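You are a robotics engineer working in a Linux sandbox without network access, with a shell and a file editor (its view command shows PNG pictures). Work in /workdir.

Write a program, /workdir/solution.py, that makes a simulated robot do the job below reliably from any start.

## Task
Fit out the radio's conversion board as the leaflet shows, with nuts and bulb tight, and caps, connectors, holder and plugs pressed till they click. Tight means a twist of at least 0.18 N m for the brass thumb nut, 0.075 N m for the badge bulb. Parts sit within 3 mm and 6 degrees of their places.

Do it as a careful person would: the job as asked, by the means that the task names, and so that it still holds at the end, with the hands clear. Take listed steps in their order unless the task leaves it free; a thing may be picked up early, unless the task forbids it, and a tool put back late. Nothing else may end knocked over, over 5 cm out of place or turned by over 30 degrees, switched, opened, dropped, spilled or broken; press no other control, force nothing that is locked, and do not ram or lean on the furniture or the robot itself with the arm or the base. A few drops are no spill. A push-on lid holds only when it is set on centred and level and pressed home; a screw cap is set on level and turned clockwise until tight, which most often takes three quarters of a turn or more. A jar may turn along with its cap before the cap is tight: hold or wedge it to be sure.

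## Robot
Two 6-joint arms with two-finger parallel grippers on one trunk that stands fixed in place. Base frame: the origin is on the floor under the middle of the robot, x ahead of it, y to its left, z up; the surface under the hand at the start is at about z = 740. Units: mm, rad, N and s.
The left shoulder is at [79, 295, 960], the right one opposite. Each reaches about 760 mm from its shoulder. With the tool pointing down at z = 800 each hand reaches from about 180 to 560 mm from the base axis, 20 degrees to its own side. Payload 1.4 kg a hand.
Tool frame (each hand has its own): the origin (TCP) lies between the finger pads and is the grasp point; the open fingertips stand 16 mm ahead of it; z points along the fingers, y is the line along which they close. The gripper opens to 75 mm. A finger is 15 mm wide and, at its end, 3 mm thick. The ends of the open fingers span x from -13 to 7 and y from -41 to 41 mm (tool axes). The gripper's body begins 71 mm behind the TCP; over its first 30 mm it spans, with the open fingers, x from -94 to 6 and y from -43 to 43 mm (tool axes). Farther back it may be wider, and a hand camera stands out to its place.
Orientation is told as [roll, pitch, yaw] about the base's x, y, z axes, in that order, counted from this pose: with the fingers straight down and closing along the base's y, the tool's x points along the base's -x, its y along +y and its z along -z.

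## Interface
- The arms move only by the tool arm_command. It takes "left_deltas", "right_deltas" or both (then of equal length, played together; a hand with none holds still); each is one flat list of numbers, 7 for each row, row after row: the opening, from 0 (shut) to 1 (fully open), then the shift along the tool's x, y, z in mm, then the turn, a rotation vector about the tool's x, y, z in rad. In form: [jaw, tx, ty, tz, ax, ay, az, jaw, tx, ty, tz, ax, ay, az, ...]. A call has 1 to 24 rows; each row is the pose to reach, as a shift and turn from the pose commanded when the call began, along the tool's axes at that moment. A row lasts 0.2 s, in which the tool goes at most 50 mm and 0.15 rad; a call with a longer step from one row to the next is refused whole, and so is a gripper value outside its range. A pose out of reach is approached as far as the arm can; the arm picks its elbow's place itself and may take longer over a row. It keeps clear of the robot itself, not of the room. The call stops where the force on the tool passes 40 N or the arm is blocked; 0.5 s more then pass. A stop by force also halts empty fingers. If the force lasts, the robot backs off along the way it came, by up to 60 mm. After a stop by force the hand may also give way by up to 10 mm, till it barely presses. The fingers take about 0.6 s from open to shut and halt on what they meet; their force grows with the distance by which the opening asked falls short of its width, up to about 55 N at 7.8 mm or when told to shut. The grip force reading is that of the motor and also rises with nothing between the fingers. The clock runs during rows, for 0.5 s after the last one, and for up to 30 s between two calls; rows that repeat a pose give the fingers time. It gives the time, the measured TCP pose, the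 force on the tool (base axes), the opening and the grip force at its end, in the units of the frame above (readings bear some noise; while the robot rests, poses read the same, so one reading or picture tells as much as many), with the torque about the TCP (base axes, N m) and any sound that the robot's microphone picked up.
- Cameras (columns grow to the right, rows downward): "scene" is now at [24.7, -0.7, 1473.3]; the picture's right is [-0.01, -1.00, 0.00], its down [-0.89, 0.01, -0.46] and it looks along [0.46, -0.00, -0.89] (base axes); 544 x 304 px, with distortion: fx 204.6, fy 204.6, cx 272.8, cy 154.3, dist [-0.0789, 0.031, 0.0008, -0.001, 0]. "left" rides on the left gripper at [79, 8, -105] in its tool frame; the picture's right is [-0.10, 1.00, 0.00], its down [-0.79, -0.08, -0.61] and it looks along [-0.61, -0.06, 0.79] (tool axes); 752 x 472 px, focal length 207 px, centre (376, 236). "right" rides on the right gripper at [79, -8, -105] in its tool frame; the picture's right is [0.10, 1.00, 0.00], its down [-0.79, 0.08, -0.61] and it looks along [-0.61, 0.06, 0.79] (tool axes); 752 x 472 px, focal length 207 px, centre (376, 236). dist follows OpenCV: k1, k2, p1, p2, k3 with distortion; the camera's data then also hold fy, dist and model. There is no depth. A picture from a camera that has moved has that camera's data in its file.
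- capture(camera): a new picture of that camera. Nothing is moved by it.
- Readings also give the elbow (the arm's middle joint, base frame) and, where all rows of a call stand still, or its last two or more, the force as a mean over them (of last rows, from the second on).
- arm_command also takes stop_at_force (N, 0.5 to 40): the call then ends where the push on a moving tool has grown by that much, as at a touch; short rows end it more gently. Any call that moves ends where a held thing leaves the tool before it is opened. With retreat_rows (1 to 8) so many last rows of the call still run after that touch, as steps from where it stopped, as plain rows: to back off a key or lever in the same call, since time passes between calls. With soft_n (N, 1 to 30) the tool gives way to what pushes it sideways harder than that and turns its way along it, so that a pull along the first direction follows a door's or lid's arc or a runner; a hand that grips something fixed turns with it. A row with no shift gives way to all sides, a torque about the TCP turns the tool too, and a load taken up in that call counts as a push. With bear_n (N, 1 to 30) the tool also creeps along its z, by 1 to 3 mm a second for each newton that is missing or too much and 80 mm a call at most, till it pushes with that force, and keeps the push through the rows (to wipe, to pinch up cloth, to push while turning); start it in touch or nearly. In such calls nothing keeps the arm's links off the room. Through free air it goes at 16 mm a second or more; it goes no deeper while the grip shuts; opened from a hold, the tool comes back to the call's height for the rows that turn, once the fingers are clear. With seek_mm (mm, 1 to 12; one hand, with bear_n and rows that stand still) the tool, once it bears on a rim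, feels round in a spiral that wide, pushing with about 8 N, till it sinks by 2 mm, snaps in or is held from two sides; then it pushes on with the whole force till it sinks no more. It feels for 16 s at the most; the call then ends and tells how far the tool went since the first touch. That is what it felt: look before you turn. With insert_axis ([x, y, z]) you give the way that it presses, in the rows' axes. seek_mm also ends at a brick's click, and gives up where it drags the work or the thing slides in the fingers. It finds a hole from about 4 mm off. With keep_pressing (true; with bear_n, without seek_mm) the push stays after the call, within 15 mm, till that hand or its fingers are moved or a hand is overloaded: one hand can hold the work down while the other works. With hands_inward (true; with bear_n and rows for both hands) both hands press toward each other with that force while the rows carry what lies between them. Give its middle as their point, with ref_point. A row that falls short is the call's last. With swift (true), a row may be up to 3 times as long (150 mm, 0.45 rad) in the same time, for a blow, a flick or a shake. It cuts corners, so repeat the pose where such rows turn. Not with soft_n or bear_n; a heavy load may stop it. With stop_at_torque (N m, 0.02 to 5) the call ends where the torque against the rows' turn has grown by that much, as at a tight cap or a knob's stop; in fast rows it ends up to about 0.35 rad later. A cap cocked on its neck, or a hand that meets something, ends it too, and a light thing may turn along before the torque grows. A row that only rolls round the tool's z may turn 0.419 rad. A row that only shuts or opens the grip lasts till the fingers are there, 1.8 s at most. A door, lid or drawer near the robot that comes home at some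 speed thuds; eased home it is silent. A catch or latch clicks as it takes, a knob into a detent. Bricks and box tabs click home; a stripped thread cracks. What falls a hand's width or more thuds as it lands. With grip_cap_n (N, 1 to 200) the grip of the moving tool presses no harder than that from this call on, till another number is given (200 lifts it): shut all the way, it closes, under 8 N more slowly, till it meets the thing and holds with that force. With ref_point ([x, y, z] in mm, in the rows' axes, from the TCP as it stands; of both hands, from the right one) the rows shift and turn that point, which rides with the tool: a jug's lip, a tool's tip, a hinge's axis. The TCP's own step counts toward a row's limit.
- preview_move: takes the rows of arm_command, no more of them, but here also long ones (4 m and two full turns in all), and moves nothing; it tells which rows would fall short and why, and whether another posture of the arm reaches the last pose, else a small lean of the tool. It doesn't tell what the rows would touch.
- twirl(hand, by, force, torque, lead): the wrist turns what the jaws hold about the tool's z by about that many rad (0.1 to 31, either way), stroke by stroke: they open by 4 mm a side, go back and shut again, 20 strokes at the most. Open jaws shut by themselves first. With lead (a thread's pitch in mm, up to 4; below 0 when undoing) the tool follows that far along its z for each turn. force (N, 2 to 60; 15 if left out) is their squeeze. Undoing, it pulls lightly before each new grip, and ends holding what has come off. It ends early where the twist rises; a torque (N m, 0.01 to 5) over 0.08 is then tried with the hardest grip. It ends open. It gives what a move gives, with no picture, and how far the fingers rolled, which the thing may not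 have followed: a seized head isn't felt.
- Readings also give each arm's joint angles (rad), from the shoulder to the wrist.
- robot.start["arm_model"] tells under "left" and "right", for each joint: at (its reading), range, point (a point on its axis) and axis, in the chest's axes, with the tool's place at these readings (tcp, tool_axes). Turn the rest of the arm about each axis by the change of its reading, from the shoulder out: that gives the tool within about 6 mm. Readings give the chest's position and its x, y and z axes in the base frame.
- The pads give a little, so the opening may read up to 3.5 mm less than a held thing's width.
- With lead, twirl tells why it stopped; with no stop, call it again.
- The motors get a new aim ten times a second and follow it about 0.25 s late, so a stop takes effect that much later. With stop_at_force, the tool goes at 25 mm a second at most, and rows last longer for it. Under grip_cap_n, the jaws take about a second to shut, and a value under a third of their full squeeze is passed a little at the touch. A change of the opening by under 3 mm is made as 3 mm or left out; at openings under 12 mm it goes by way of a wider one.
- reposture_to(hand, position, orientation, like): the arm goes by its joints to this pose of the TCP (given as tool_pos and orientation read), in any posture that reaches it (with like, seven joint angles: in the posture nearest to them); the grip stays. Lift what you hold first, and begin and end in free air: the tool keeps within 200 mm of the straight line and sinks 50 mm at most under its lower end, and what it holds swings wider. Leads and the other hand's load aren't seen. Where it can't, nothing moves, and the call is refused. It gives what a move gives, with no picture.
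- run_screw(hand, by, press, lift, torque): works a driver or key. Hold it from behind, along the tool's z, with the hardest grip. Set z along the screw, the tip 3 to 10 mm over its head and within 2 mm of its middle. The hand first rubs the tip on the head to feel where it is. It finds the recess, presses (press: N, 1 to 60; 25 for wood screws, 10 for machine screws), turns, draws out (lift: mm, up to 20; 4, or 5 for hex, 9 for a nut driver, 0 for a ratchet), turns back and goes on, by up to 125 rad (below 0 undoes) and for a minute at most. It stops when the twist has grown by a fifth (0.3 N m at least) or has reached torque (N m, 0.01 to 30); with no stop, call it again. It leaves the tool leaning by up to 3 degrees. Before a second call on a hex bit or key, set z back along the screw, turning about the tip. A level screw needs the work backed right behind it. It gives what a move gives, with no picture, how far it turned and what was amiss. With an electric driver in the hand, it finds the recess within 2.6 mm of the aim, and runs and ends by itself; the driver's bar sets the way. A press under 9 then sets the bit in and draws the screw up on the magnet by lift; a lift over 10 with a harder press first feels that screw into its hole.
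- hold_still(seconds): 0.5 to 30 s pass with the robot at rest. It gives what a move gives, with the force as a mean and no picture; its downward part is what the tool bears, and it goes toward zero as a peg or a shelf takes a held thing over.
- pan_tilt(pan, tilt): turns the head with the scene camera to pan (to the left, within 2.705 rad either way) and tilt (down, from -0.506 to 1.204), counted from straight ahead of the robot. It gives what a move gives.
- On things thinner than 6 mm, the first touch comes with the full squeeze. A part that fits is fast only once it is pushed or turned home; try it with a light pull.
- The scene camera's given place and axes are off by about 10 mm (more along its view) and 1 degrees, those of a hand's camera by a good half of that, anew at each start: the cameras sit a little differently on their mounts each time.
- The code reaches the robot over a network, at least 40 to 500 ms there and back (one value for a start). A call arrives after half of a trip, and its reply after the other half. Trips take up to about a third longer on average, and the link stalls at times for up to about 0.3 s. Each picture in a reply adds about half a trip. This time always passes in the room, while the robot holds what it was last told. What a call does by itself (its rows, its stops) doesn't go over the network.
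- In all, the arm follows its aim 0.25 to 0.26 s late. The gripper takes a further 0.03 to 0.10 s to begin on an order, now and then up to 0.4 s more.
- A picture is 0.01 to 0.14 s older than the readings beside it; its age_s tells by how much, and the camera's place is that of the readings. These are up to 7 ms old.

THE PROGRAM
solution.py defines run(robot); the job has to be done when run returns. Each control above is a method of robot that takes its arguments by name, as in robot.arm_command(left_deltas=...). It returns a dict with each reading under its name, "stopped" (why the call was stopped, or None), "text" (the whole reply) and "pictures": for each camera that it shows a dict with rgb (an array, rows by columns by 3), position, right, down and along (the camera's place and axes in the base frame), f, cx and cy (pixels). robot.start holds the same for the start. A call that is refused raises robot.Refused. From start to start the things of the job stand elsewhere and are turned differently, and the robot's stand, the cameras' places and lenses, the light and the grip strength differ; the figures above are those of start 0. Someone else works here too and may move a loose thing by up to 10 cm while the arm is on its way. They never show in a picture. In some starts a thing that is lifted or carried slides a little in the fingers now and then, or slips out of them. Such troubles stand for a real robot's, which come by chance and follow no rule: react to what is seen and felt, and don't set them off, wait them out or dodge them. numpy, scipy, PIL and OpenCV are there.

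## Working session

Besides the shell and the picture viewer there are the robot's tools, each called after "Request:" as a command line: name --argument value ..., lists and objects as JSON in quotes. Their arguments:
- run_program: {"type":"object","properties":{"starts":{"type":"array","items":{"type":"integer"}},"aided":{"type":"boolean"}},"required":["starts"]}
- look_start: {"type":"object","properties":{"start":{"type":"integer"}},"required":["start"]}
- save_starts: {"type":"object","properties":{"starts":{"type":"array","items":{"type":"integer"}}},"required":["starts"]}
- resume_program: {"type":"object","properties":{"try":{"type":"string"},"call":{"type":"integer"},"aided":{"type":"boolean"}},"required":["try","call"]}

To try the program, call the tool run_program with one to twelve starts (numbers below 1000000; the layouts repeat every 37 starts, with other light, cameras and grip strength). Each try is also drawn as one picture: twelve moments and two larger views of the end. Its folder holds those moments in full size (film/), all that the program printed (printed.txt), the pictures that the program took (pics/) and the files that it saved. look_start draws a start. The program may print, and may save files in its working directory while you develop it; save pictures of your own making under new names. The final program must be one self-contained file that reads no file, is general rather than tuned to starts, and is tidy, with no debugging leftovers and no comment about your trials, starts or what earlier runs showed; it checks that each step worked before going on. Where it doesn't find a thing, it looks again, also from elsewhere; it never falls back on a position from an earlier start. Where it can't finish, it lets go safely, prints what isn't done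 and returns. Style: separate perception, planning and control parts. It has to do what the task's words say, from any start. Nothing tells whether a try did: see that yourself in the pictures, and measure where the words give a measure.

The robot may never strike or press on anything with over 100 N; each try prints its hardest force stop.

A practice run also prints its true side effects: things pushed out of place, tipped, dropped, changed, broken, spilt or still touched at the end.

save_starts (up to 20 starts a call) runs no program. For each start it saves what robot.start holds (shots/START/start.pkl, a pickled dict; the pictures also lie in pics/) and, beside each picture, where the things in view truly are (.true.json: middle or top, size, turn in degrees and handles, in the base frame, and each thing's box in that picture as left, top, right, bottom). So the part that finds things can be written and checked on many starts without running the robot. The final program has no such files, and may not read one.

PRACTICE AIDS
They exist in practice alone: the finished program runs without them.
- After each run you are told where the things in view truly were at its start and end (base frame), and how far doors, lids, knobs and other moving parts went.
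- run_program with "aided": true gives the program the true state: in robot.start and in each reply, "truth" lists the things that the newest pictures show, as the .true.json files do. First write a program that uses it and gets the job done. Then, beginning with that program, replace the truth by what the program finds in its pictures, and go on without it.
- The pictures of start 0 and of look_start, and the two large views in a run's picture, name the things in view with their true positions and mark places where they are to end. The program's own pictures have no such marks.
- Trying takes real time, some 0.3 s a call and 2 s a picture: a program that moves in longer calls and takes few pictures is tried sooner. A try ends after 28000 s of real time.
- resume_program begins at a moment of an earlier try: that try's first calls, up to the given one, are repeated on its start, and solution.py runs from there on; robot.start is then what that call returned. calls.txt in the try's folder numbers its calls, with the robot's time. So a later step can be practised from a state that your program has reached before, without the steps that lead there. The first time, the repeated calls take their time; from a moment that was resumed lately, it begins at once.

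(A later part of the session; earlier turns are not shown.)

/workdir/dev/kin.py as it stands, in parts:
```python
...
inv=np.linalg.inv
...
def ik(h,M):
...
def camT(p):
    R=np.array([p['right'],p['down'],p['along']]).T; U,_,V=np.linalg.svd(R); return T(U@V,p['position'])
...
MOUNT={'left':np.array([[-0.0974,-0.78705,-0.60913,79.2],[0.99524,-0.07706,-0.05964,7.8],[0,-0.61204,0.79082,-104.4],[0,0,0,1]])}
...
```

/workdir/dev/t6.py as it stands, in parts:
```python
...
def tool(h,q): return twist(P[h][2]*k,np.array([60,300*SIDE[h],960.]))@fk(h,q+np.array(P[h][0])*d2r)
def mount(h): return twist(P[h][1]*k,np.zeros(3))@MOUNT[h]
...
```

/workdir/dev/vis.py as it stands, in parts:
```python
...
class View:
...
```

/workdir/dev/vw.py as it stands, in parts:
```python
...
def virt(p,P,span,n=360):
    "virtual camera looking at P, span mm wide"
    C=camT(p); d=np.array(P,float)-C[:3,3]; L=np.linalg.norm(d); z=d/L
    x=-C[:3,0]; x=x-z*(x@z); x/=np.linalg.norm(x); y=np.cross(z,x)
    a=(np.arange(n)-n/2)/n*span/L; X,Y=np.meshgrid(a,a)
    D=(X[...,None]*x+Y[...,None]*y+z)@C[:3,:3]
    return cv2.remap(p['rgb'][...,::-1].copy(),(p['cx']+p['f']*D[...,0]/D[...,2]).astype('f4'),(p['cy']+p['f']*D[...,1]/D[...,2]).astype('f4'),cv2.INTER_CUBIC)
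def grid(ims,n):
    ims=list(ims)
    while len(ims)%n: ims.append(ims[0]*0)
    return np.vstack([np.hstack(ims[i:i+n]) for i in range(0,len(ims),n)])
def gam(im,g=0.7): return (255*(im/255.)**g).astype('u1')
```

```bash
cd /workdir && cat dev/vis.py && cat dev/dims.py && cat dev/vw.py && cat dev/t3.py
```

```text
import numpy as np, cv2
from scipy import ndimage
from kin import *
MAT=(78,112,116)
class Box:
    def __init__(s,lo,hi,colour,edges=True):
        s.lo,s.hi=np.array(lo,float),np.array(hi,float); s.colour=np.array(colour,float); s.edges=edges
        s.mid=(s.lo+s.hi)/2; s.radius=np.linalg.norm(s.hi-s.lo)/2
    def hit(s,o,d):
        a,b=(s.lo-o)/d,(s.hi-o)/d; near=np.minimum(a,b); k=near.argmax(1); i=np.arange(len(d))
        t=near[i,k]; n=np.zeros_like(d); n[i,k]=-np.sign(d[i,k])
        return np.where((t<=np.maximum(a,b).min(1))&(t>0),t,np.inf),n
    def outline(s,eye,step):
        P,D=[],[]
        for k in range(3):
            L=s.hi[k]-s.lo[k]
            if L<step*0.8: continue
            n=min(int(L/step)+1,24); i,j=(k+1)%3,(k+2)%3
            for a in (s.lo[i],s.hi[i]):
                for b in (s.lo[j],s.hi[j]):
                    p=np.empty((n,3)); p[:,i]=a; p[:,j]=b; p[:,k]=s.lo[k]+L*(np.arange(n)+.7)/(n+.4)
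                    P.append(p); D.append(np.tile(np.eye(3)[k],(n,1)))
        return P,D
class Cone:
    def __init__(s,xy,z0,z1,r0,colour,r1=None,edges=True):
        s.xy=np.array([*xy,0.]); s.z0,s.z1,s.r0,s.r1=z0,z1,r0,r0 if r1 is None else r1; s.colour=np.array(colour,float); s.edges=edges
        s.mid=s.xy+[0,0,(z0+z1)/2]; s.radius=np.hypot(max(s.r0,s.r1),(z1-z0)/2); s.k=(s.r1-s.r0)/(z1-z0)
    def hit(s,o,d):
        o=o-s.xy; r=s.r0+s.k*(o[2]-s.z0); kd=s.k*d[:,2]
        A=d[:,0]**2+d[:,1]**2-kd**2; B=o[0]*d[:,0]+o[1]*d[:,1]-r*kd; disc=B*B-A*(o[0]**2+o[1]**2-r*r)
        t=(-B-np.sqrt(np.maximum(disc,0)))/A; p=o+t[:,None]*d
        t=np.where((disc>0)&(t>0)&(p[:,2]>=s.z0)&(p[:,2]<=s.z1),t,np.inf)
        n=p/(np.hypot(p[:,0],p[:,1])[:,None]+1e-9); n[:,2]=-s.k; n/=np.hypot(1,s.k)
        if not s.z0<=o[2]<=s.z1:
            z,r,up=(s.z1,s.r1,1) if o[2]>s.z1 else (s.z0,s.r0,-1)
            te=(z-o[2])/d[:,2]; m=(te>0)&((o[0]+te*d[:,0])**2+(o[1]+te*d[:,1])**2<=r*r)
            t[m]=te[m]; n[m]=[0,0,up]
        return t,n
    def outline(s,eye,step):
        P,D=[],[]
        for z,r in ((s.z0,s.r0),(s.z1,s.r1))[int(s.z1-s.z0<.5):]:
            if r<step/2: continue
            a=np.linspace(0,2*np.pi,int(np.clip(2*np.pi*r/step,8,32)),endpoint=False)
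            P.append(s.xy+np.c_[r*np.cos(a),r*np.sin(a),a*0+z]); D.append(np.c_[-np.sin(a),np.cos(a),a*0])
        e=eye-s.xy; c=(s.r0+s.k*(e[2]-s.z0))/np.hypot(e[0],e[1]); L=np.hypot(s.z1-s.z0,s.r1-s.r0)
        if abs(c)<1 and L>step*.8:
            n=min(int(L/step)+1,12); f=(np.arange(n)+.7)/(n+.4)
            for a in np.arctan2(e[1],e[0])+np.arccos(c)*np.array([1,-1]):
                u=np.array([np.cos(a),np.sin(a),0]); p0=s.xy+u*s.r0+[0,0,s.z0]; v=u*(s.r1-s.r0)+[0,0,s.z1-s.z0]
                P.append(p0+f[:,None]*v); D.append(np.tile(v/L,(n,1)))
        return P,D
def box(c,size,z0,z1,colour,**k): return Box((c[0]-size[0]/2,c[1]-size[1]/2,z0),(c[0]+size[0]/2,c[1]+size[1]/2,z1),colour,**k)
def frame(c,inner,wall,z0,z1,colour):
    (x,y),(a,b)=c,inner
    return [box((x,y+s*(b+wall)/2),(a+2*wall,wall),z0,z1,colour) for s in (1,-1)]+[box((x+s*(a+wall)/2,y),(wall,b),z0,z1,colour) for s in (1,-1)]
def cast(eye,rays,bodies,floor=740.):
    rays=np.where(rays==0,1e-9,rays)
    t=np.where(rays[:,2]<0,(floor-eye[2])/rays[:,2],1e5); col=np.tile(np.array(MAT,float),(len(rays),1)); who=np.full(len(rays),-1)
    for b,(solids,M) in enumerate(bodies):
        R=M[:3,:3]; o=R.T@(eye-M[:3,3]); d=rays@R; d[d==0]=1e-9
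        mid=np.array([s.mid for s in solids])-o; rad=np.array([s.radius for s in solids]); q=(mid**2).sum(1)-rad**2
        near=(mid@d.T>np.sqrt(np.maximum(q,0))[:,None])|(q<0)[:,None]
        for s,m in zip(solids,near):
            i=np.flatnonzero(m)
            if not len(i): continue
            ts,n=s.hit(o,d[i]); m=ts<t[i]; i=i[m]
            t[i]=ts[m]; who[i]=b; col[i]=s.colour*(.56+.44*np.clip(n[m]@R[2],-.4,1))[:,None]
    return t,col,who
class View:
    def __init__(s,p,C):
        s.rgb=p['rgb']; s.f,s.c=p['f'],np.array([p['cx'],p['cy']]); s.C=C
        s.log=np.log(s.rgb.astype('f4')+20); s.mask=np.zeros(s.rgb.shape[:2],'u1')
    def project(s,P):
        X=(P-s.C[:3,3])@s.C[:3,:3]; return s.c+s.f*X[...,:2]/np.maximum(X[...,2:],1e-3)
    def rays(s,uv):
        d=np.concatenate([(uv-s.c)/s.f,np.ones(uv.shape[:-1]+(1,))],-1)@s.C[:3,:3].T
        return d/np.linalg.norm(d,axis=-1,keepdims=True)
    def sample(s,uv,im=None):
        uv=(uv-.5).astype('f4'); return cv2.remap(s.log if im is None else im,uv[...,0],uv[...,1],cv2.INTER_LINEAR,borderMode=cv2.BORDER_REPLICATE)
HALF=7
class Edges:
    "Match score of each visible edge point of bodies[b] against shifts along its normal."
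    def __init__(s,v,bodies,b,reach,px=3.5):
        solids,M=bodies[b]; eye=v.C[:3,3]; o=M[:3,:3].T@(eye-M[:3,3]); P,D,I=[],[],[]
        for k,so in enumerate(solids):
            if so.edges:
                p,d=so.outline(o,px*np.linalg.norm(so.mid-o)/v.f); P+=p; D+=d; I+=[np.full(len(x),k) for x in p]
        L=np.vstack(P); I=np.concatenate(I); P=L@M[:3,:3].T+M[:3,3]; D=np.vstack(D)@M[:3,:3].T
        uv=v.project(P); h,w=v.mask.shape; m=(uv>4).all(1)&(uv<[w-4,h-4]).all(1)
        m[m]=v.mask[uv[m,1].astype(int),uv[m,0].astype(int)]==0
        m[m]=cast(eye,v.rays(uv[m]),bodies)[0]>np.linalg.norm(P[m]-eye,axis=1)-.6
        L,P,D,uv,I=L[m],P[m],D[m],uv[m],I[m]
        s.n=len(P); s.v=v
        if not s.n: return
        tan=v.project(P+.1*D)-uv; tan/=np.linalg.norm(tan,axis=1,keepdims=True)+1e-9; nor=tan[:,::-1]*[1,-1]
        k=(np.arange(-HALF,HALF)+.5)*.5
        col=cast(eye,v.rays(uv[:,None]+k[:,None]*nor[:,None]).reshape(-1,3),bodies)[1].reshape(s.n,-1,3)
        col=np.log(ndimage.gaussian_filter1d(col,1.3,axis=1,mode='nearest')+20)
        want=np.diff(col,axis=1)*np.hanning(2*HALF+3)[2:-2,None]**.5
        own=np.linalg.norm(want[:,HALF-2:HALF+1],axis=(1,2)); m=own>.04
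        s.L,s.P,s.uv,s.nor,s.I,want,tan=L[m],P[m],uv[m],nor[m],I[m],want[m],tan[m]; s.n=int(m.sum())
        if not s.n: return
        s.S=S=int(2*reach); k=(np.arange(-HALF-S,HALF+S)+.5)*.5; pts=s.uv[:,None]+k[:,None]*s.nor[:,None]
        got=np.diff(sum(v.sample(pts+a*tan[:,None]) for a in (-1,0,1))/3,axis=1)
        win=np.lib.stride_tricks.sliding_window_view(got,2*HALF-1,axis=1)
        taper=np.hanning(2*HALF+3)[2:-2]**.5; size=np.linalg.norm(want,axis=(1,2))
        dot=np.einsum('nsck,nkc->ns',win,want*taper[:,None])/size[:,None]
        s.score=dot/np.sqrt(np.einsum('nsck,nsck,k->ns',win,win,taper**2)+(.25*size[:,None])**2+.03**2)
        s.dot=dot
    def peaks(s,at,width):
        "Nearest good peak to the shift `at` (px) for every point: shift and quality."
        x=np.arange(-s.S,s.S+1)*.5; d=s.dot; top=np.zeros(d.shape,bool); top[:,1:-1]=(d[:,1:-1]>=d[:,:-2])&(d[:,1:-1]>d[:,2:])
        q=np.where(top,np.maximum(s.score,0)**2,0); k=np.clip((q*np.exp(-.5*((x-at[:,None])/width)**2)).argmax(1),1,len(x)-2); i=np.arange(s.n)
        a,b,c=d[i,k-1],d[i,k],d[i,k+1]
        return x[k]+.25*np.clip((a-c)/np.minimum(a-2*b+c,-1e-6),-1,1),q[i,k]
    def jac(s,centre):
        "Normal shift (px) per world twist of the body about centre."
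        v=s.v; X=(s.P-v.C[:3,3])@v.C[:3,:3]; g=np.c_[s.nor,-(s.nor*X[:,:2]).sum(1)/X[:,2]]*(v.f/X[:,2:])@v.C[:3,:3].T
        return np.c_[g,np.cross(s.P-centre,g)]
def twist(x,centre):
    R=Rot.from_rotvec(x[3:]).as_matrix(); return T(R,x[:3]+centre-R@centre)
def untwist(M,centre): return np.r_[M[:3,:3]@centre+M[:3,3]-centre,Rot.from_matrix(M[:3,:3]).as_rotvec()]
def fit_camera(v,bodies,sig,reaches=(24,8,3,2)):
    C0=v.C.copy(); c=C0[:3,3]; W=np.diag(1/np.array(sig)**2)
    for reach in reaches:
        e=Edges(v,bodies,0,reach)
        if e.n<20: return None
        J=-e.jac(c); x=np.zeros(6); x0=untwist(v.C@inv(C0),c)
        if reach>6:
            g=np.arange(-reach,reach+1,1.); sh=np.stack(np.meshgrid(g,g),-1).reshape(-1,2)
            sc=ndimage.gaussian_filter1d(np.maximum(e.score,0)**3,reach/8,axis=1)
            k=np.clip(np.round(2*sh@e.nor.T).astype(int)+e.S,0,2*e.S)
            at=e.nor@sh[sc[np.arange(e.n),k].sum(1).argmax()]
        else: at=np.zeros(e.n)
        for width in np.geomspace(reach/3,max(reach/12,.5),6):
            y,q=e.peaks(at,width*1.5); w=q/(1+((y-at)/width)**2)**2/.5**2
            H=J.T@(J*w[:,None]); x=np.linalg.solve(H+W,J.T@(w*y)-W@x0); at=J@x
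        v.C=twist(x,c)@v.C
    return e,y-at,q,H
def draw(v,es,scale=2,box=None):
    im=cv2.resize((255*(v.rgb[...,::-1]/255.)**.75).astype('u1'),None,fx=scale,fy=scale,interpolation=cv2.INTER_CUBIC)
    for e in es:
        if not e.n: continue
        y,q=e.peaks(np.zeros(e.n),1.)
        for p,yy,qq in zip(e.uv,y,q):
            cv2.circle(im,tuple(np.round((p*scale-.5)*16).astype(int)),14,(0,255,0) if qq>.4 and abs(yy)<.8 else (0,0,255),-1,cv2.LINE_AA,4)
    if box is not None: im=im[int(box[1]*scale):int(box[3]*scale),int(box[0]*scale):int(box[2]*scale)]
    return im[::-1,::-1]
from vis import *
from vw import *
def moved(e,s0,s1):
    L=e.L.copy()
    for k,(a,b) in enumerate(zip(s0,s1)):
        m=e.I==k
        if not m.any(): continue
        if isinstance(a,Box): L[m]=b.lo+(L[m]-a.lo)/(a.hi-a.lo)*(b.hi-b.lo)
        else:
            f=(L[m,2]-a.z0)/(a.z1-a.z0); u=L[m]-a.xy; u[:,2]=0; u/=np.linalg.norm(u,axis=1,keepdims=True)
            L[m]=b.xy+u*(b.r0+f*(b.r1-b.r0))[:,None]; L[m,2]=b.z0+f*(b.z1-b.z0)
    return L-e.L
def refine(make,par,fixed,views,M,sig,iters=(3,3,2,2,2),others=(),free=None):
    "views: each has own camera freedom sig; free: shared pose sigma of the body"
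    names=[k for k in par if k not in fixed]; n=len(names)
    for reach in iters:
        s0=make(**par); S=[make(**{**par,k:par[k]+.01}) for k in names]; E=[]
        for v in views:
            e=Edges(v,[(s0,M),*others],0,reach)
            if e.n<8: continue
            Jc=e.jac(v.C[:3,3]); Jp=np.array([(Jc[:,:3]*(moved(e,s0,s)@M[:3,:3].T)).sum(1)*100 for s in S]).T
            E.append([v,e,-Jc,np.c_[Jp,e.jac(M[:3,3])],np.zeros(6)])
        p=np.zeros(n+6); W=np.diag(1/np.array(sig)**2)
        for width in np.geomspace(reach/2,.4,5):
            H=np.diag(np.r_[np.ones(n),1/np.array(free if free is not None else [1e-6]*6)**2]); g=np.zeros(n+6); keep=[]; res=[]
            for it in E:
                v,e,Jc,Jp,x=it; at=Jc@x+Jp@p; y,q=e.peaks(at,width*1.5); w=q/(1+((y-at)/width)**2)**2/.5**2
                x0=untwist(v.C@inv(v.C0),v.C[:3,3]) if hasattr(v,'C0') else np.zeros(6)
                A=inv(Jc.T@(Jc*w[:,None])+W); Bm=Jc.T@(Jp*w[:,None]); b=Jc.T@(w*y)-W@x0
                H+=Jp.T@(Jp*w[:,None])-Bm.T@A@Bm; g+=Jp.T@(w*y)-Bm.T@A@b; keep.append((A,Bm,b)); res.append(np.where(q>.4,y-at,9))
            p=np.linalg.solve(H,g)
            for it,(A,Bm,b) in zip(E,keep): it[4]=A@(b-Bm@p)
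        for v,e,Jc,Jp,x in E: v.C=twist(x,v.C[:3,3])@v.C
        for k,d in zip(names,p): par[k]+=d
        M=twist(p[n:],M[:3,3])@M
        r=np.concatenate(res)
    print('good',(abs(r)<.8).mean().round(2),'rms',r[abs(r)<.8].std().round(2),', '.join(f'{k}={par[k]:.2f}({s:.2f})' for k,s in zip(names,np.sqrt(np.diag(inv(H))))))
    return M
import pickle,cv2,numpy as np
from kin import *
def virt(p,P,span,n=360):
    "virtual camera looking at P, span mm wide"
    C=camT(p); d=np.array(P,float)-C[:3,3]; L=np.linalg.norm(d); z=d/L
    x=-C[:3,0]; x=x-z*(x@z); x/=np.linalg.norm(x); y=np.cross(z,x)
    a=(np.arange(n)-n/2)/n*span/L; X,Y=np.meshgrid(a,a)
    D=(X[...,None]*x+Y[...,None]*y+z)@C[:3,:3]
    return cv2.remap(p['rgb'][...,::-1].copy(),(p['cx']+p['f']*D[...,0]/D[...,2]).astype('f4'),(p['cy']+p['f']*D[...,1]/D[...,2]).astype('f4'),cv2.INTER_CUBIC)
def grid(ims,n):
    ims=list(ims)
    while len(ims)%n: ims.append(ims[0]*0)
    return np.vstack([np.hstack(ims[i:i+n]) for i in range(0,len(ims),n)])
def gam(im,g=0.7): return (255*(im/255.)**g).astype('u1')
from dims import *
D=[d for d in pickle.load(open('../runs/005_start0/data.pkl','rb')) if d['tag'].startswith('board')]
B=T(rz(np.radians(-93)),[476,76,740])
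def make(t,px0,px1,py0,py1,pr,ph,tx,ty,ta,tb,tw,th,sx,sy0,sy1,sr,lx,ly,lr,lh,li,c0,c1,cy,ca,cb,cw,ch):
    S=[box((0,0),(260,190),0,t,(135,100,52))]
    S+=[Cone((x,y),t,ph,pr,(270,260,240)) for x in (px0,px1) for y in (py0,py1)]
    S+=frame((tx,ty),(ta,tb),tw,t,th,(165,120,72))
    S+=[Cone((sx,y),t,75,sr,(150,130,100)) for y in (sy0,sy1)]
    S+=[Cone((lx,ly),t,lh,lr,(215,205,190)),Cone((lx,ly),lh,lh+.05,li,(100,85,65))]
    for x in (c0,c1): S+=frame((x,cy),(ca,cb),cw,t,ch,(135,128,122))
    return S
par=dict(t=10,px0=-112,px1=-14,py0=-76,py1=-12,pr=2,ph=35,tx=-58,ty=53,ta=114,tb=45,tw=3,th=18,sx=-58,sy0=19,sy1=87,sr=3,lx=86,ly=50,lr=17.5,lh=24,li=10,c0=44,c1=100,cy=-52,ca=31,cb=21,cw=2.5,ch=15)
V=[]
for d in D:
    v=View(d['p'],camT(d['p'])); v.mask[300:,190:570]=1; v.d=d
    v.C=twist(np.array([-4,0,-5,.04,-.04,-.055] if d['h']=='left' else [4,-5,-5,-.055,0,.057]),v.C[:3,3])@v.C
    fit_camera(v,[(make(**par),B)],[6,6,6,.03,.03,.03]); V.append(v)
refine(make,par,(),V,B,[5,5,5,.03,.03,.03],(4,4,3,3))
for v in V: fit_camera(v,[(make(**par),B)],[6,6,6,.03,.03,.03],(12,4,2))
refine(make,par,(),V,B,[5,5,5,.03,.03,.03],(3,2,2))
pickle.dump((par,[v.C for v in V]),open('board0.pkl','wb'))
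ims=[draw(v,[Edges(v,[(make(**par),B)],0,2)],2.4,(100,0,660,280)) for v in (V[0],V[39])]
cv2.imwrite('../v/a.png',grid(ims,1))
```

```bash
cd /workdir && cat solution.py && cat dev/t6.py && cat topdown.py && ls dev/*.py | xargs wc -l
```

```text
import sys,pickle,time; sys.path.insert(0,'/workdir/dev')
from kin import *
np.set_printoptions(precision=2,suppress=True,linewidth=170)
def run(robot):
    out=[]; cmd={}; jaw={'left':1,'right':1}; log=open('log.txt','w')
    def P(*a): print(*a,file=log,flush=True)
    def go(h,M):
        r=robot.reposture_to(hand=h,position=M[:3,3].tolist(),orientation=R2ori(M[:3,:3]).tolist(),like=q7(ik(h,M))); cmd[h]=M; return r
    def rows(h,Ms,tag,**k):
        d=[]
        for M in Ms:
            D=inv(cmd[h])@M; d+=[jaw[h],*D[:3,3],*Rot.from_matrix(D[:3,:3]).as_rotvec()]
        t=time.time(); r=robot.arm_command(**{h+'_deltas':[float(x) for x in d]},**k); cmd[h]=Ms[-1]
        M=readT(r,h); qc=ik(h,cmd[h])
        P(tag,'t',r['clock'],round(time.time()-t,2),'err',M[:3,3]-cmd[h][:3,3],'q',(readq(r,h)-qc)*1000,'F',r[h+'_force'],r[h+'_moment'],r['stopped'],list(r['pictures']))
        out.append(dict(tag=tag,h=h,M=cmd[h],r=r)); return r
    def sh(M,d): return T(M[:3,:3],M[:3,3]+d)
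    sys.path.insert(0,'/workdir/dev'); from vis import twist
    src=open('/workdir/dev/t6.py').read(); G=dict(np=np,twist=twist,fk=fk,SIDE=SIDE,MOUNT=MOUNT); exec(src[src.index('d2r'):src.index('D=[')],G)
    h='left'; jaw[h]=0
    def un(M):
        X=M.copy()
        for _ in range(4): X=M@inv(G['tool'](h,ik(h,X)))@X
        return X
    def true(r): return G['tool'](h,readq(r,h))
    go(h,T(toolR(-0.5,0),[400,130,880])); rows(h,[cmd[h]]*3,'shut')
    def pressed(M,F,K4):
        q=ik(h,M); X,Pp,A,_=chain(h,q); tip=X[:3,3]+X[:3,:3]@[5,0,14]
        return fk(h,q+(np.cross(A,tip-Pp)@np.array(F))/1000/np.array([370,370,370,K4,K4,K4]))
    for yaw,tilt,Ks in ((-0.5,40,(10,6,16)),(0.5,35,(10,)),(-1.7,-25,(10,))):
        R=toolR(yaw,np.radians(tilt)); p=np.array([440.,80,800]) if tilt>=0 else np.array([430.,135,800])
        go(h,un(T(R,p+[0,0,50]))); go(h,un(T(R,p)))
        z0=752+16*np.cos(np.radians(tilt))+7*abs(np.sin(np.radians(tilt)))
        for K4 in Ks:
            M=un(T(R,[p[0],p[1],z0-2])); rows(h,[un(T(R,[p[0],p[1],z0+5]))],'pre'); rows(h,[M]*2,'touch'); f0=0
            for f in (4,10,17,24,0):
                r=rows(h,[pressed(M,[0,0,-g],K4) for g in np.linspace(f0,f,6)[1:]],f'{tilt} K{K4} f{f}'); f0=f; X=true(r); P('    true',X[:3,3]-[p[0],p[1],z0],Rot.from_matrix(X[:3,:3]@R.T).as_rotvec()*57.3)
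        go(h,un(T(R,p+[0,0,50])))
    R=toolR(-0.3,0.5); go(h,un(T(R,[350,120,820])));go(h,un(T(R,[360,120,762])))
    M=un(T(R,[374,120,762])); rows(h,[M]*2,'edge'); f0=0
    for f in (4,8,12,18,24,0): r=rows(h,[pressed(M,[g,0,0],10) for g in np.linspace(f0,f,8)[1:]],f'push{f}'); f0=f; P('    true',true(r)[:3,3])
    go(h,un(T(R,[350,120,900]))); go(h,T(toolR(0.3,0),[320,350,970]))
from dims import *
d2r=np.pi/180
P={'left':([1.07,0.66,0.1,-1.71,2.27,-2.11],[-7.78,2.31,-1.2,-0.46,-0.25,0.11],[-4.3,-0.34,-0.09,0.3,-0.4,0]),'right':([-0.71,1.08,-0.28,1.17,-0.89,-4.11],[1.09,1.38,-3.2,0.08,0.2,-0.27],[3.4,4.4,0,-0.67,-0.43,0])}
k=np.array([1,1,1,d2r,d2r,d2r])
def tool(h,q): return twist(P[h][2]*k,np.array([60,300*SIDE[h],960.]))@fk(h,q+np.array(P[h][0])*d2r)
def mount(h): return twist(P[h][1]*k,np.zeros(3))@MOUNT[h]
D=[d for d in pickle.load(open('../runs/006_start0/data.pkl','rb')) if d['tag']=='grip']
def plane(v,M,o,ex,ey,xs,ys,s):
    X,Y=np.meshgrid(np.arange(*xs,1/s),np.arange(*ys,1/s)); Pp=(np.array(o)+X[...,None]*ex+Y[...,None]*ey)@M[:3,:3].T+M[:3,3]
    im=gam(v.sample(v.project(Pp),v.rgb)[...,::-1],.6).copy()
    for x in range(-200,200,10):
        for y in range(-300,200,10): cv2.circle(im,(int((x-xs[0])*s),int((y-ys[0])*s)),3 if x==y==0 else 2 if x%50==0 and y%50==0 else 1,(0,255,255),-1)
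    return im
ims=[]
for i,o,ex,xs in ((6,[0,0,0],[-1,0,0],(-110,110)),(8,[0,0,0],[0,-1,0],(-70,70))):
    d=D[i]; v=View(d['p'],tool('right',ik('right',camT(d['p'])@inv(MOUNT['right'])))@mount('right')); M=tool('left',readq(d['r'],'left'))
    print((inv(M)@v.C)[:3,3])
    ims.append(plane(v,M,o,np.array(ex),np.array([0,0,1]),xs,(-190,30),4))
cv2.imwrite('../v/a.png',np.hstack(ims))
DD=pickle.load(open('../runs/005_start0/data.pkl','rb')); ims=[]
for h,t in (('left','plug_0'),('right','spacer_0')):
    d=[d for d in DD if d['tag']==t][0]; v=View(d['p'],mount(h))
    for s in (1,-1): ims.append(plane(v,np.eye(4),[0,37.5*s,0],np.array([-1,0,0]),np.array([0,0,1]),(-20,40),(-50,25),6))
cv2.imwrite('../v/b.png',np.hstack(ims))
import cv2,numpy as np,pickle,sys
def proj(p,P):
    P=P-p['position']; z=P@p['along']; x=(P@p['right'])/z; y=(P@p['down'])/z
    if 'dist' in p:
        k1,k2,p1,p2,k3=p['dist']; r2=x*x+y*y; g=1+k1*r2+k2*r2*r2+k3*r2**3
        x,y=x*g+2*p1*x*y+p2*(r2+2*x*x), y*g+p1*(r2+2*y*y)+2*p2*x*y
    return p['cx']+p['f']*x,p['cy']+p.get('fy',p['f'])*y
def top(p,x0=100,x1=850,y0=-650,y1=650,s=0.58,z=745):
    Y,X=np.meshgrid(y1-np.arange(int((y1-y0)*s))/s,x1-np.arange(int((x1-x0)*s))/s)
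    u,v=proj(p,np.stack([X,Y,X*0+z],-1))
    return cv2.remap(p['rgb'][...,::-1].copy(),u.astype('f4'),v.astype('f4'),cv2.INTER_CUBIC)
if __name__=='__main__':
    ims=[]
    for s in map(int,sys.argv[1:]):
        d=pickle.load(open(f'shots/{s}/start.pkl','rb'))
        im=top(d['pictures']['scene']); cv2.putText(im,str(s),(10,30),0,1,(0,255,255),2); ims.append(im)
    cv2.imwrite('v/a.png',np.vstack([np.hstack(ims[i:i+2]) for i in range(0,len(ims),2)]))
   38 dev/dims.py
   46 dev/kin.py
   17 dev/t1.py
   20 dev/t2.py
   23 dev/t3.py
   26 dev/t4.py
   31 dev/t5.py
   24 dev/t6.py
   12 dev/t7.py
  148 dev/vis.py
   14 dev/vw.py
  399 total
```

View /workdir/start0/pics/000_scene.png

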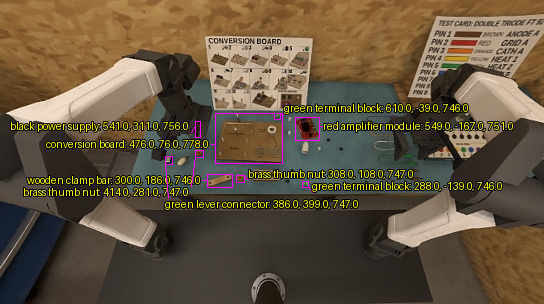

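```bash
cd /workdir && cat shots/0/pics/*scene*.true.json | python3 -c "
import json,sys
d=json.load(sys.stdin)
print(type(d))
for t in (d if isinstance(d,list) else d.get('things',d)): print(t)
"; ls v; ls runs/005_start0 | head -20
```

```text
<class 'dict'>
{'name': 'conversion board', 'centre': [476.0, 76.0, 778.0], 'size': [260.0, 190.0, 75.0], 'yaw': -93.0, 'tilt': 0, 'foot_top_z': [740.0, 815.0], 'box': [215, 113, 282, 163]}
{'name': 'red amplifier module', 'centre': [549.0, -167.0, 751.0], 'size': [110.0, 76.0, 23.0], 'yaw': 16.0, 'tilt': 0, 'foot_top_z': [740.0, 763.0], 'box': [295, 117, 319, 140]}
{'name': 'white spacer', 'centre': [516.0, -88.0, 747.0], 'size': [12.0, 12.0, 14.0], 'yaw': 147.0, 'tilt': 0, 'foot_top_z': [740.0, 754.0]}
{'name': 'white spacer', 'centre': [610.0, 142.0, 747.0], 'size': [12.0, 12.0, 14.0], 'yaw': 158.0, 'tilt': 0, 'foot_top_z': [740.0, 754.0]}
{'name': 'white spacer', 'centre': [439.0, -207.0, 747.0], 'size': [12.0, 12.0, 14.0], 'yaw': -79.0, 'tilt': 0, 'foot_top_z': [740.0, 754.0]}
{'name': 'black power supply', 'centre': [541.0, 311.0, 756.0], 'size': [120.0, 43.0, 32.0], 'yaw': 31.0, 'tilt': 0, 'foot_top_z': [740.0, 772.0], 'box': [195, 121, 200, 137]}
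{'name': 'wooden clamp bar', 'centre': [300.0, 186.0, 746.0], 'size': [22.0, 90.0, 12.0], 'yaw': -160.0, 'tilt': 0, 'foot_top_z': [740.0, 752.0], 'box': [207, 174, 232, 187]}
{'name': 'black post cap', 'centre': [442.0, -302.0, 746.0], 'size': [12.0, 12.0, 15.0], 'yaw': -131.0, 'tilt': 90, 'foot_top_z': [740.0, 752.0]}
{'name': 'black post cap', 'centre': [299.0, -71.0, 746.0], 'size': [12.0, 12.0, 15.0], 'yaw': 76.0, 'tilt': 90, 'foot_top_z': [740.0, 752.0]}
{'name': 'black post cap', 'centre': [486.0, -254.0, 746.0], 'size': [12.0, 12.0, 15.0], 'yaw': -111.0, 'tilt': 90, 'foot_top_z': [740.0, 752.0]}
{'name': 'black post cap', 'centre': [341.0, -92.0, 746.0], 'size': [12.0, 12.0, 15.0], 'yaw': -155.0, 'tilt': 90, 'foot_top_z': [740.0, 752.0]}
{'name': 'green terminal block', 'centre': [288.0, -139.0, 746.0], 'size': [17.0, 13.0, 22.0], 'yaw': 174.0, 'tilt': 90, 'foot_top_z': [740.0, 753.0], 'box': [302, 181, 308, 187]}
{'name': 'green terminal block', 'centre': [610.0, -39.0, 746.0], 'size': [17.0, 13.0, 22.0], 'yaw': -128.0, 'tilt': 90, 'foot_top_z': [740.0, 753.0], 'box': [274, 113, 280, 119]}
{'name': 'brass thumb nut', 'centre': [308.0, 108.0, 747.0], 'size': [26.0, 26.0, 15.0], 'yaw': 12.0, 'tilt': 0, 'foot_top_z': [740.0, 755.0], 'box': [236, 175, 244, 182]}
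{'name': 'brass thumb nut', 'centre': [414.0, 281.0, 747.0], 'size': [26.0, 26.0, 15.0], 'yaw': -105.0, 'tilt': 0, 'foot_top_z': [740.0, 755.0], 'box': [195, 150, 203, 157]}
{'name': 'green lever connector', 'centre': [386.0, 399.0, 747.0], 'size': [30.0, 20.0, 14.0], 'yaw': 0.0, 'tilt': 0, 'foot_top_z': [740.0, 754.0], 'box': [165, 156, 172, 164]}
a.png
b.png
l_-110_120.png
l_-110_45.png
l_-30_45.png
l_140_120.png
l_140_45.png
l_220_120.png
l_220_45.png
l_60_120.png
l_60_45.png
calls.txt
data.pkl
film
film.png
pics
printed.txt
solution.py
```

```bash
cd /workdir/dev && export OMP_NUM_THREADS=1 OPENBLAS_NUM_THREADS=1 && cat ../runs/005_start0/solution.py | head -40; cat > t8.py <<'E'
from dims import *
import sys
src=open('t6.py').read(); exec(src[src.index('d2r'):src.index('D=[')])
DD=pickle.load(open('../runs/005_start0/data.pkl','rb'))
def view(d):
    h=d['h']; q=ik(h,camT(d['p'])@inv(MOUNT[h])); v=View(d['p'],tool(h,q)@mount(h)); v.mask[300:,190:570]=1; v.C0=v.C.copy(); return v
def zoom(v,P,span,n=300):
    p=dict(rgb=v.rgb,f=v.f,cx=v.c[0]-.5,cy=v.c[1]-.5,right=v.C[:3,0],down=v.C[:3,1],along=v.C[:3,2],position=v.C[:3,3])
    return gam(virt(p,P,span,n),.7)
if __name__=='__main__':
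    for d in DD:
        if not d['tag'].startswith('board'): print(d['tag'],d['M'][:3,3].round(0))
E
python3 t8.py
```

```text
import sys,pickle,time; sys.path.insert(0,'/workdir/dev')
from kin import *
def run(robot):
    out=[]; rng=np.random.default_rng(0)
    def look(h,M,tag):
        if ik(h,M) is None: print('no ik',tag); return False
        try:
            t=time.time()
            r=robot.reposture_to(hand=h,position=M[:3,3].tolist(),orientation=R2ori(M[:3,:3]).tolist(),like=q7(ik(h,M)))
            t1=time.time()
            c=robot.capture(camera=h); print(tag,round(t1-t,2),round(time.time()-t1,2),r['clock'],r['stopped'])
            r.pop('truth',None); r.pop('text')
            out.append(dict(tag=tag,h=h,M=M,r=r,p=c['pictures'][h])); return True
        except robot.Refused as e: print('refused',tag,e)
    def over(h,tag,x,y,z=800):
        a=np.arctan2(y-300*SIDE[h],x-60)
        for k,(dy,t0) in enumerate(((0,0),(1.3,0),(-1.3,0),(0,0.5))):
            for tilt in np.arange(t0,0.75,0.1):
                R=toolR(a+dy,tilt); M=T(R,np.array([x,y,z+20*tilt])+rz(a+dy)@[25-40*tilt,0,0])
                if ik(h,M) is not None:
                    if k==0: look(h,T(R,M[:3,3]+[0,0,80]),tag+'_hi')
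                    look(h,M,f'{tag}_{k}'); break
        robot.reposture_to(hand=h,position=(M[:3,3]+[0,0,90]).tolist(),orientation=R2ori(R).tolist())
    over('left','bar',300,186); over('left','nut',308,108); over('left','stand',315,0,815);over('left','lever',386,399); over('left','bulb',380,345); over('left','plug',450,410)
    over('left','psu',541,311,825)
    look('left',T(toolR(0.3,0),[320,350,970]),'home')
    over('right','term',288,-139); over('right','cap',341,-92); over('right','holder',443,-150,815); over('right','spacer',439,-207); over('right','cap2',442,-302); over('right','amp',549,-167,810)
    look('right',T(toolR(-0.3,0),[320,-350,970]),'home')
    for h in ('left','right'):
        n=0
        while n<36:
            tgt=np.array([476+rng.uniform(-40,40),76+rng.uniform(-70,70),752])
            a=np.arctan2(76-300*SIDE[h],476-60)
            R=toolR(a+rng.uniform(-1.9,1.9),rng.uniform(-0.6,0.8))@rx(rng.uniform(-0.25,0.25))
            ray=R@np.array([-0.25,0,0.968]); cam=tgt-ray*rng.uniform(230,300)
            M=T(R,cam-R@[79,0,-105])
            if M[2,3]<865 or M[0,3]>560 or cam[2]<880 or (M[:3,3]+R@[-94,0,-71])[2]<870 or (M[:3,3]+R@[-94,0,-71])[0]>620 or ik(h,M) is None: continue
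            if look(h,M,f'board{n}'): n+=1
        look(h,T(toolR(0.3*SIDE[h],0),[320,350*SIDE[h],970]),'home')
    pickle.dump(out,open('data.pkl','wb'))
bar_hi [323. 175. 880.]
bar_0 [323. 175. 800.]
bar_1 [316. 205. 800.]
bar_2 [296. 161. 800.]
bar_3 [305. 184. 810.]
nut_hi [328.  93. 880.]
nut_0 [328.  93. 800.]
nut_1 [328. 123. 800.]
nut_2 [299.  85. 800.]
nut_3 [312. 105. 810.]
stand_hi [331. -19. 895.]
stand_0 [331. -19. 815.]
stand_1 [338.  11. 815.]
stand_2 [301. -21. 815.]
stand_3 [318.  -4. 825.]
lever_hi [410. 406. 880.]
lever_0 [410. 406. 800.]
lever_1 [385. 424. 800.]
lever_2 [399. 378. 800.]
lever_3 [391. 400. 810.]
bulb_hi [405. 348. 880.]
bulb_0 [405. 348. 800.]
bulb_1 [383. 370. 800.]
bulb_2 [390. 322. 800.]
bulb_3 [385. 346. 810.]
plug_hi [474. 417. 880.]
plug_0 [474. 417. 800.]
plug_1 [450. 435. 800.]
plug_2 [463. 389. 800.]
plug_3 [455. 411. 810.]
psu_0 [562. 311. 827.]
psu_1 [547. 335. 825.]
psu_2 [548. 287. 825.]
psu_3 [546. 311. 835.]
home [320. 350. 970.]
term_hi [ 308. -125.  880.]
term_0 [ 308. -125.  800.]
term_1 [ 280. -115.  800.]
term_2 [ 307. -155.  800.]
term_3 [ 292. -136.  810.]
cap_hi [361. -77. 880.]
cap_0 [361. -77. 800.]
cap_1 [332. -69. 800.]
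cap_2 [ 361. -107.  800.]
cap_3 [345. -89. 810.]
holder_hi [ 466. -141.  895.]
holder_0 [ 466. -141.  815.]
holder_1 [ 440. -125.  815.]
holder_2 [ 458. -170.  815.]
holder_3 [ 448. -148.  825.]
spacer_hi [ 463. -201.  880.]
spacer_0 [ 463. -201.  800.]
spacer_1 [ 440. -182.  800.]
spacer_2 [ 451. -229.  800.]
spacer_3 [ 444. -206.  810.]
cap2_hi [ 467. -302.  880.]
cap2_0 [ 467. -302.  800.]
cap2_1 [ 449. -278.  800.]
cap2_2 [ 449. -326.  800.]
cap2_3 [ 447. -302.  810.]
amp_0 [ 565. -163.  814.]
amp_1 [ 549. -146.  812.]
amp_2 [ 560. -185.  812.]
amp_3 [ 554. -166.  820.]
home [ 320. -350.  970.]
home [320. 350. 970.]
home [ 320. -350.  970.]
```

```bash
cd /workdir/dev && export OMP_NUM_THREADS=1 OPENBLAS_NUM_THREADS=1 && cat > t9.py <<'E'
from t8 import *
S={'amp':((549,-167,750),150),'psu':((541,311,756),160),'bar':((300,186,746),110),'nut':((308,108,747),50),'lever':((386,399,747),55),'term':((288,-139,746),45),'cap':((341,-92,746),35),'spacer':((439,-207,747),35),'holder':((443,-150,752),80),'bulb':((380,345,750),80),'plug':((450,410,746),90),'stand':((315,0,750),140)}
for name,tags in (('a',('amp','psu','bar')),('b',('nut','lever','term','cap')),('c',('holder','bulb','plug','stand'))):
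    ims=[zoom(view(d),*S[t],360) for t in tags for d in DD if d['tag'] in [f'{t}_{k}' for k in range(4)]]
    cv2.imwrite(f'../v/{name}.png',grid(ims,4))
E
python3 t9.py
```

```text
(no output)
```

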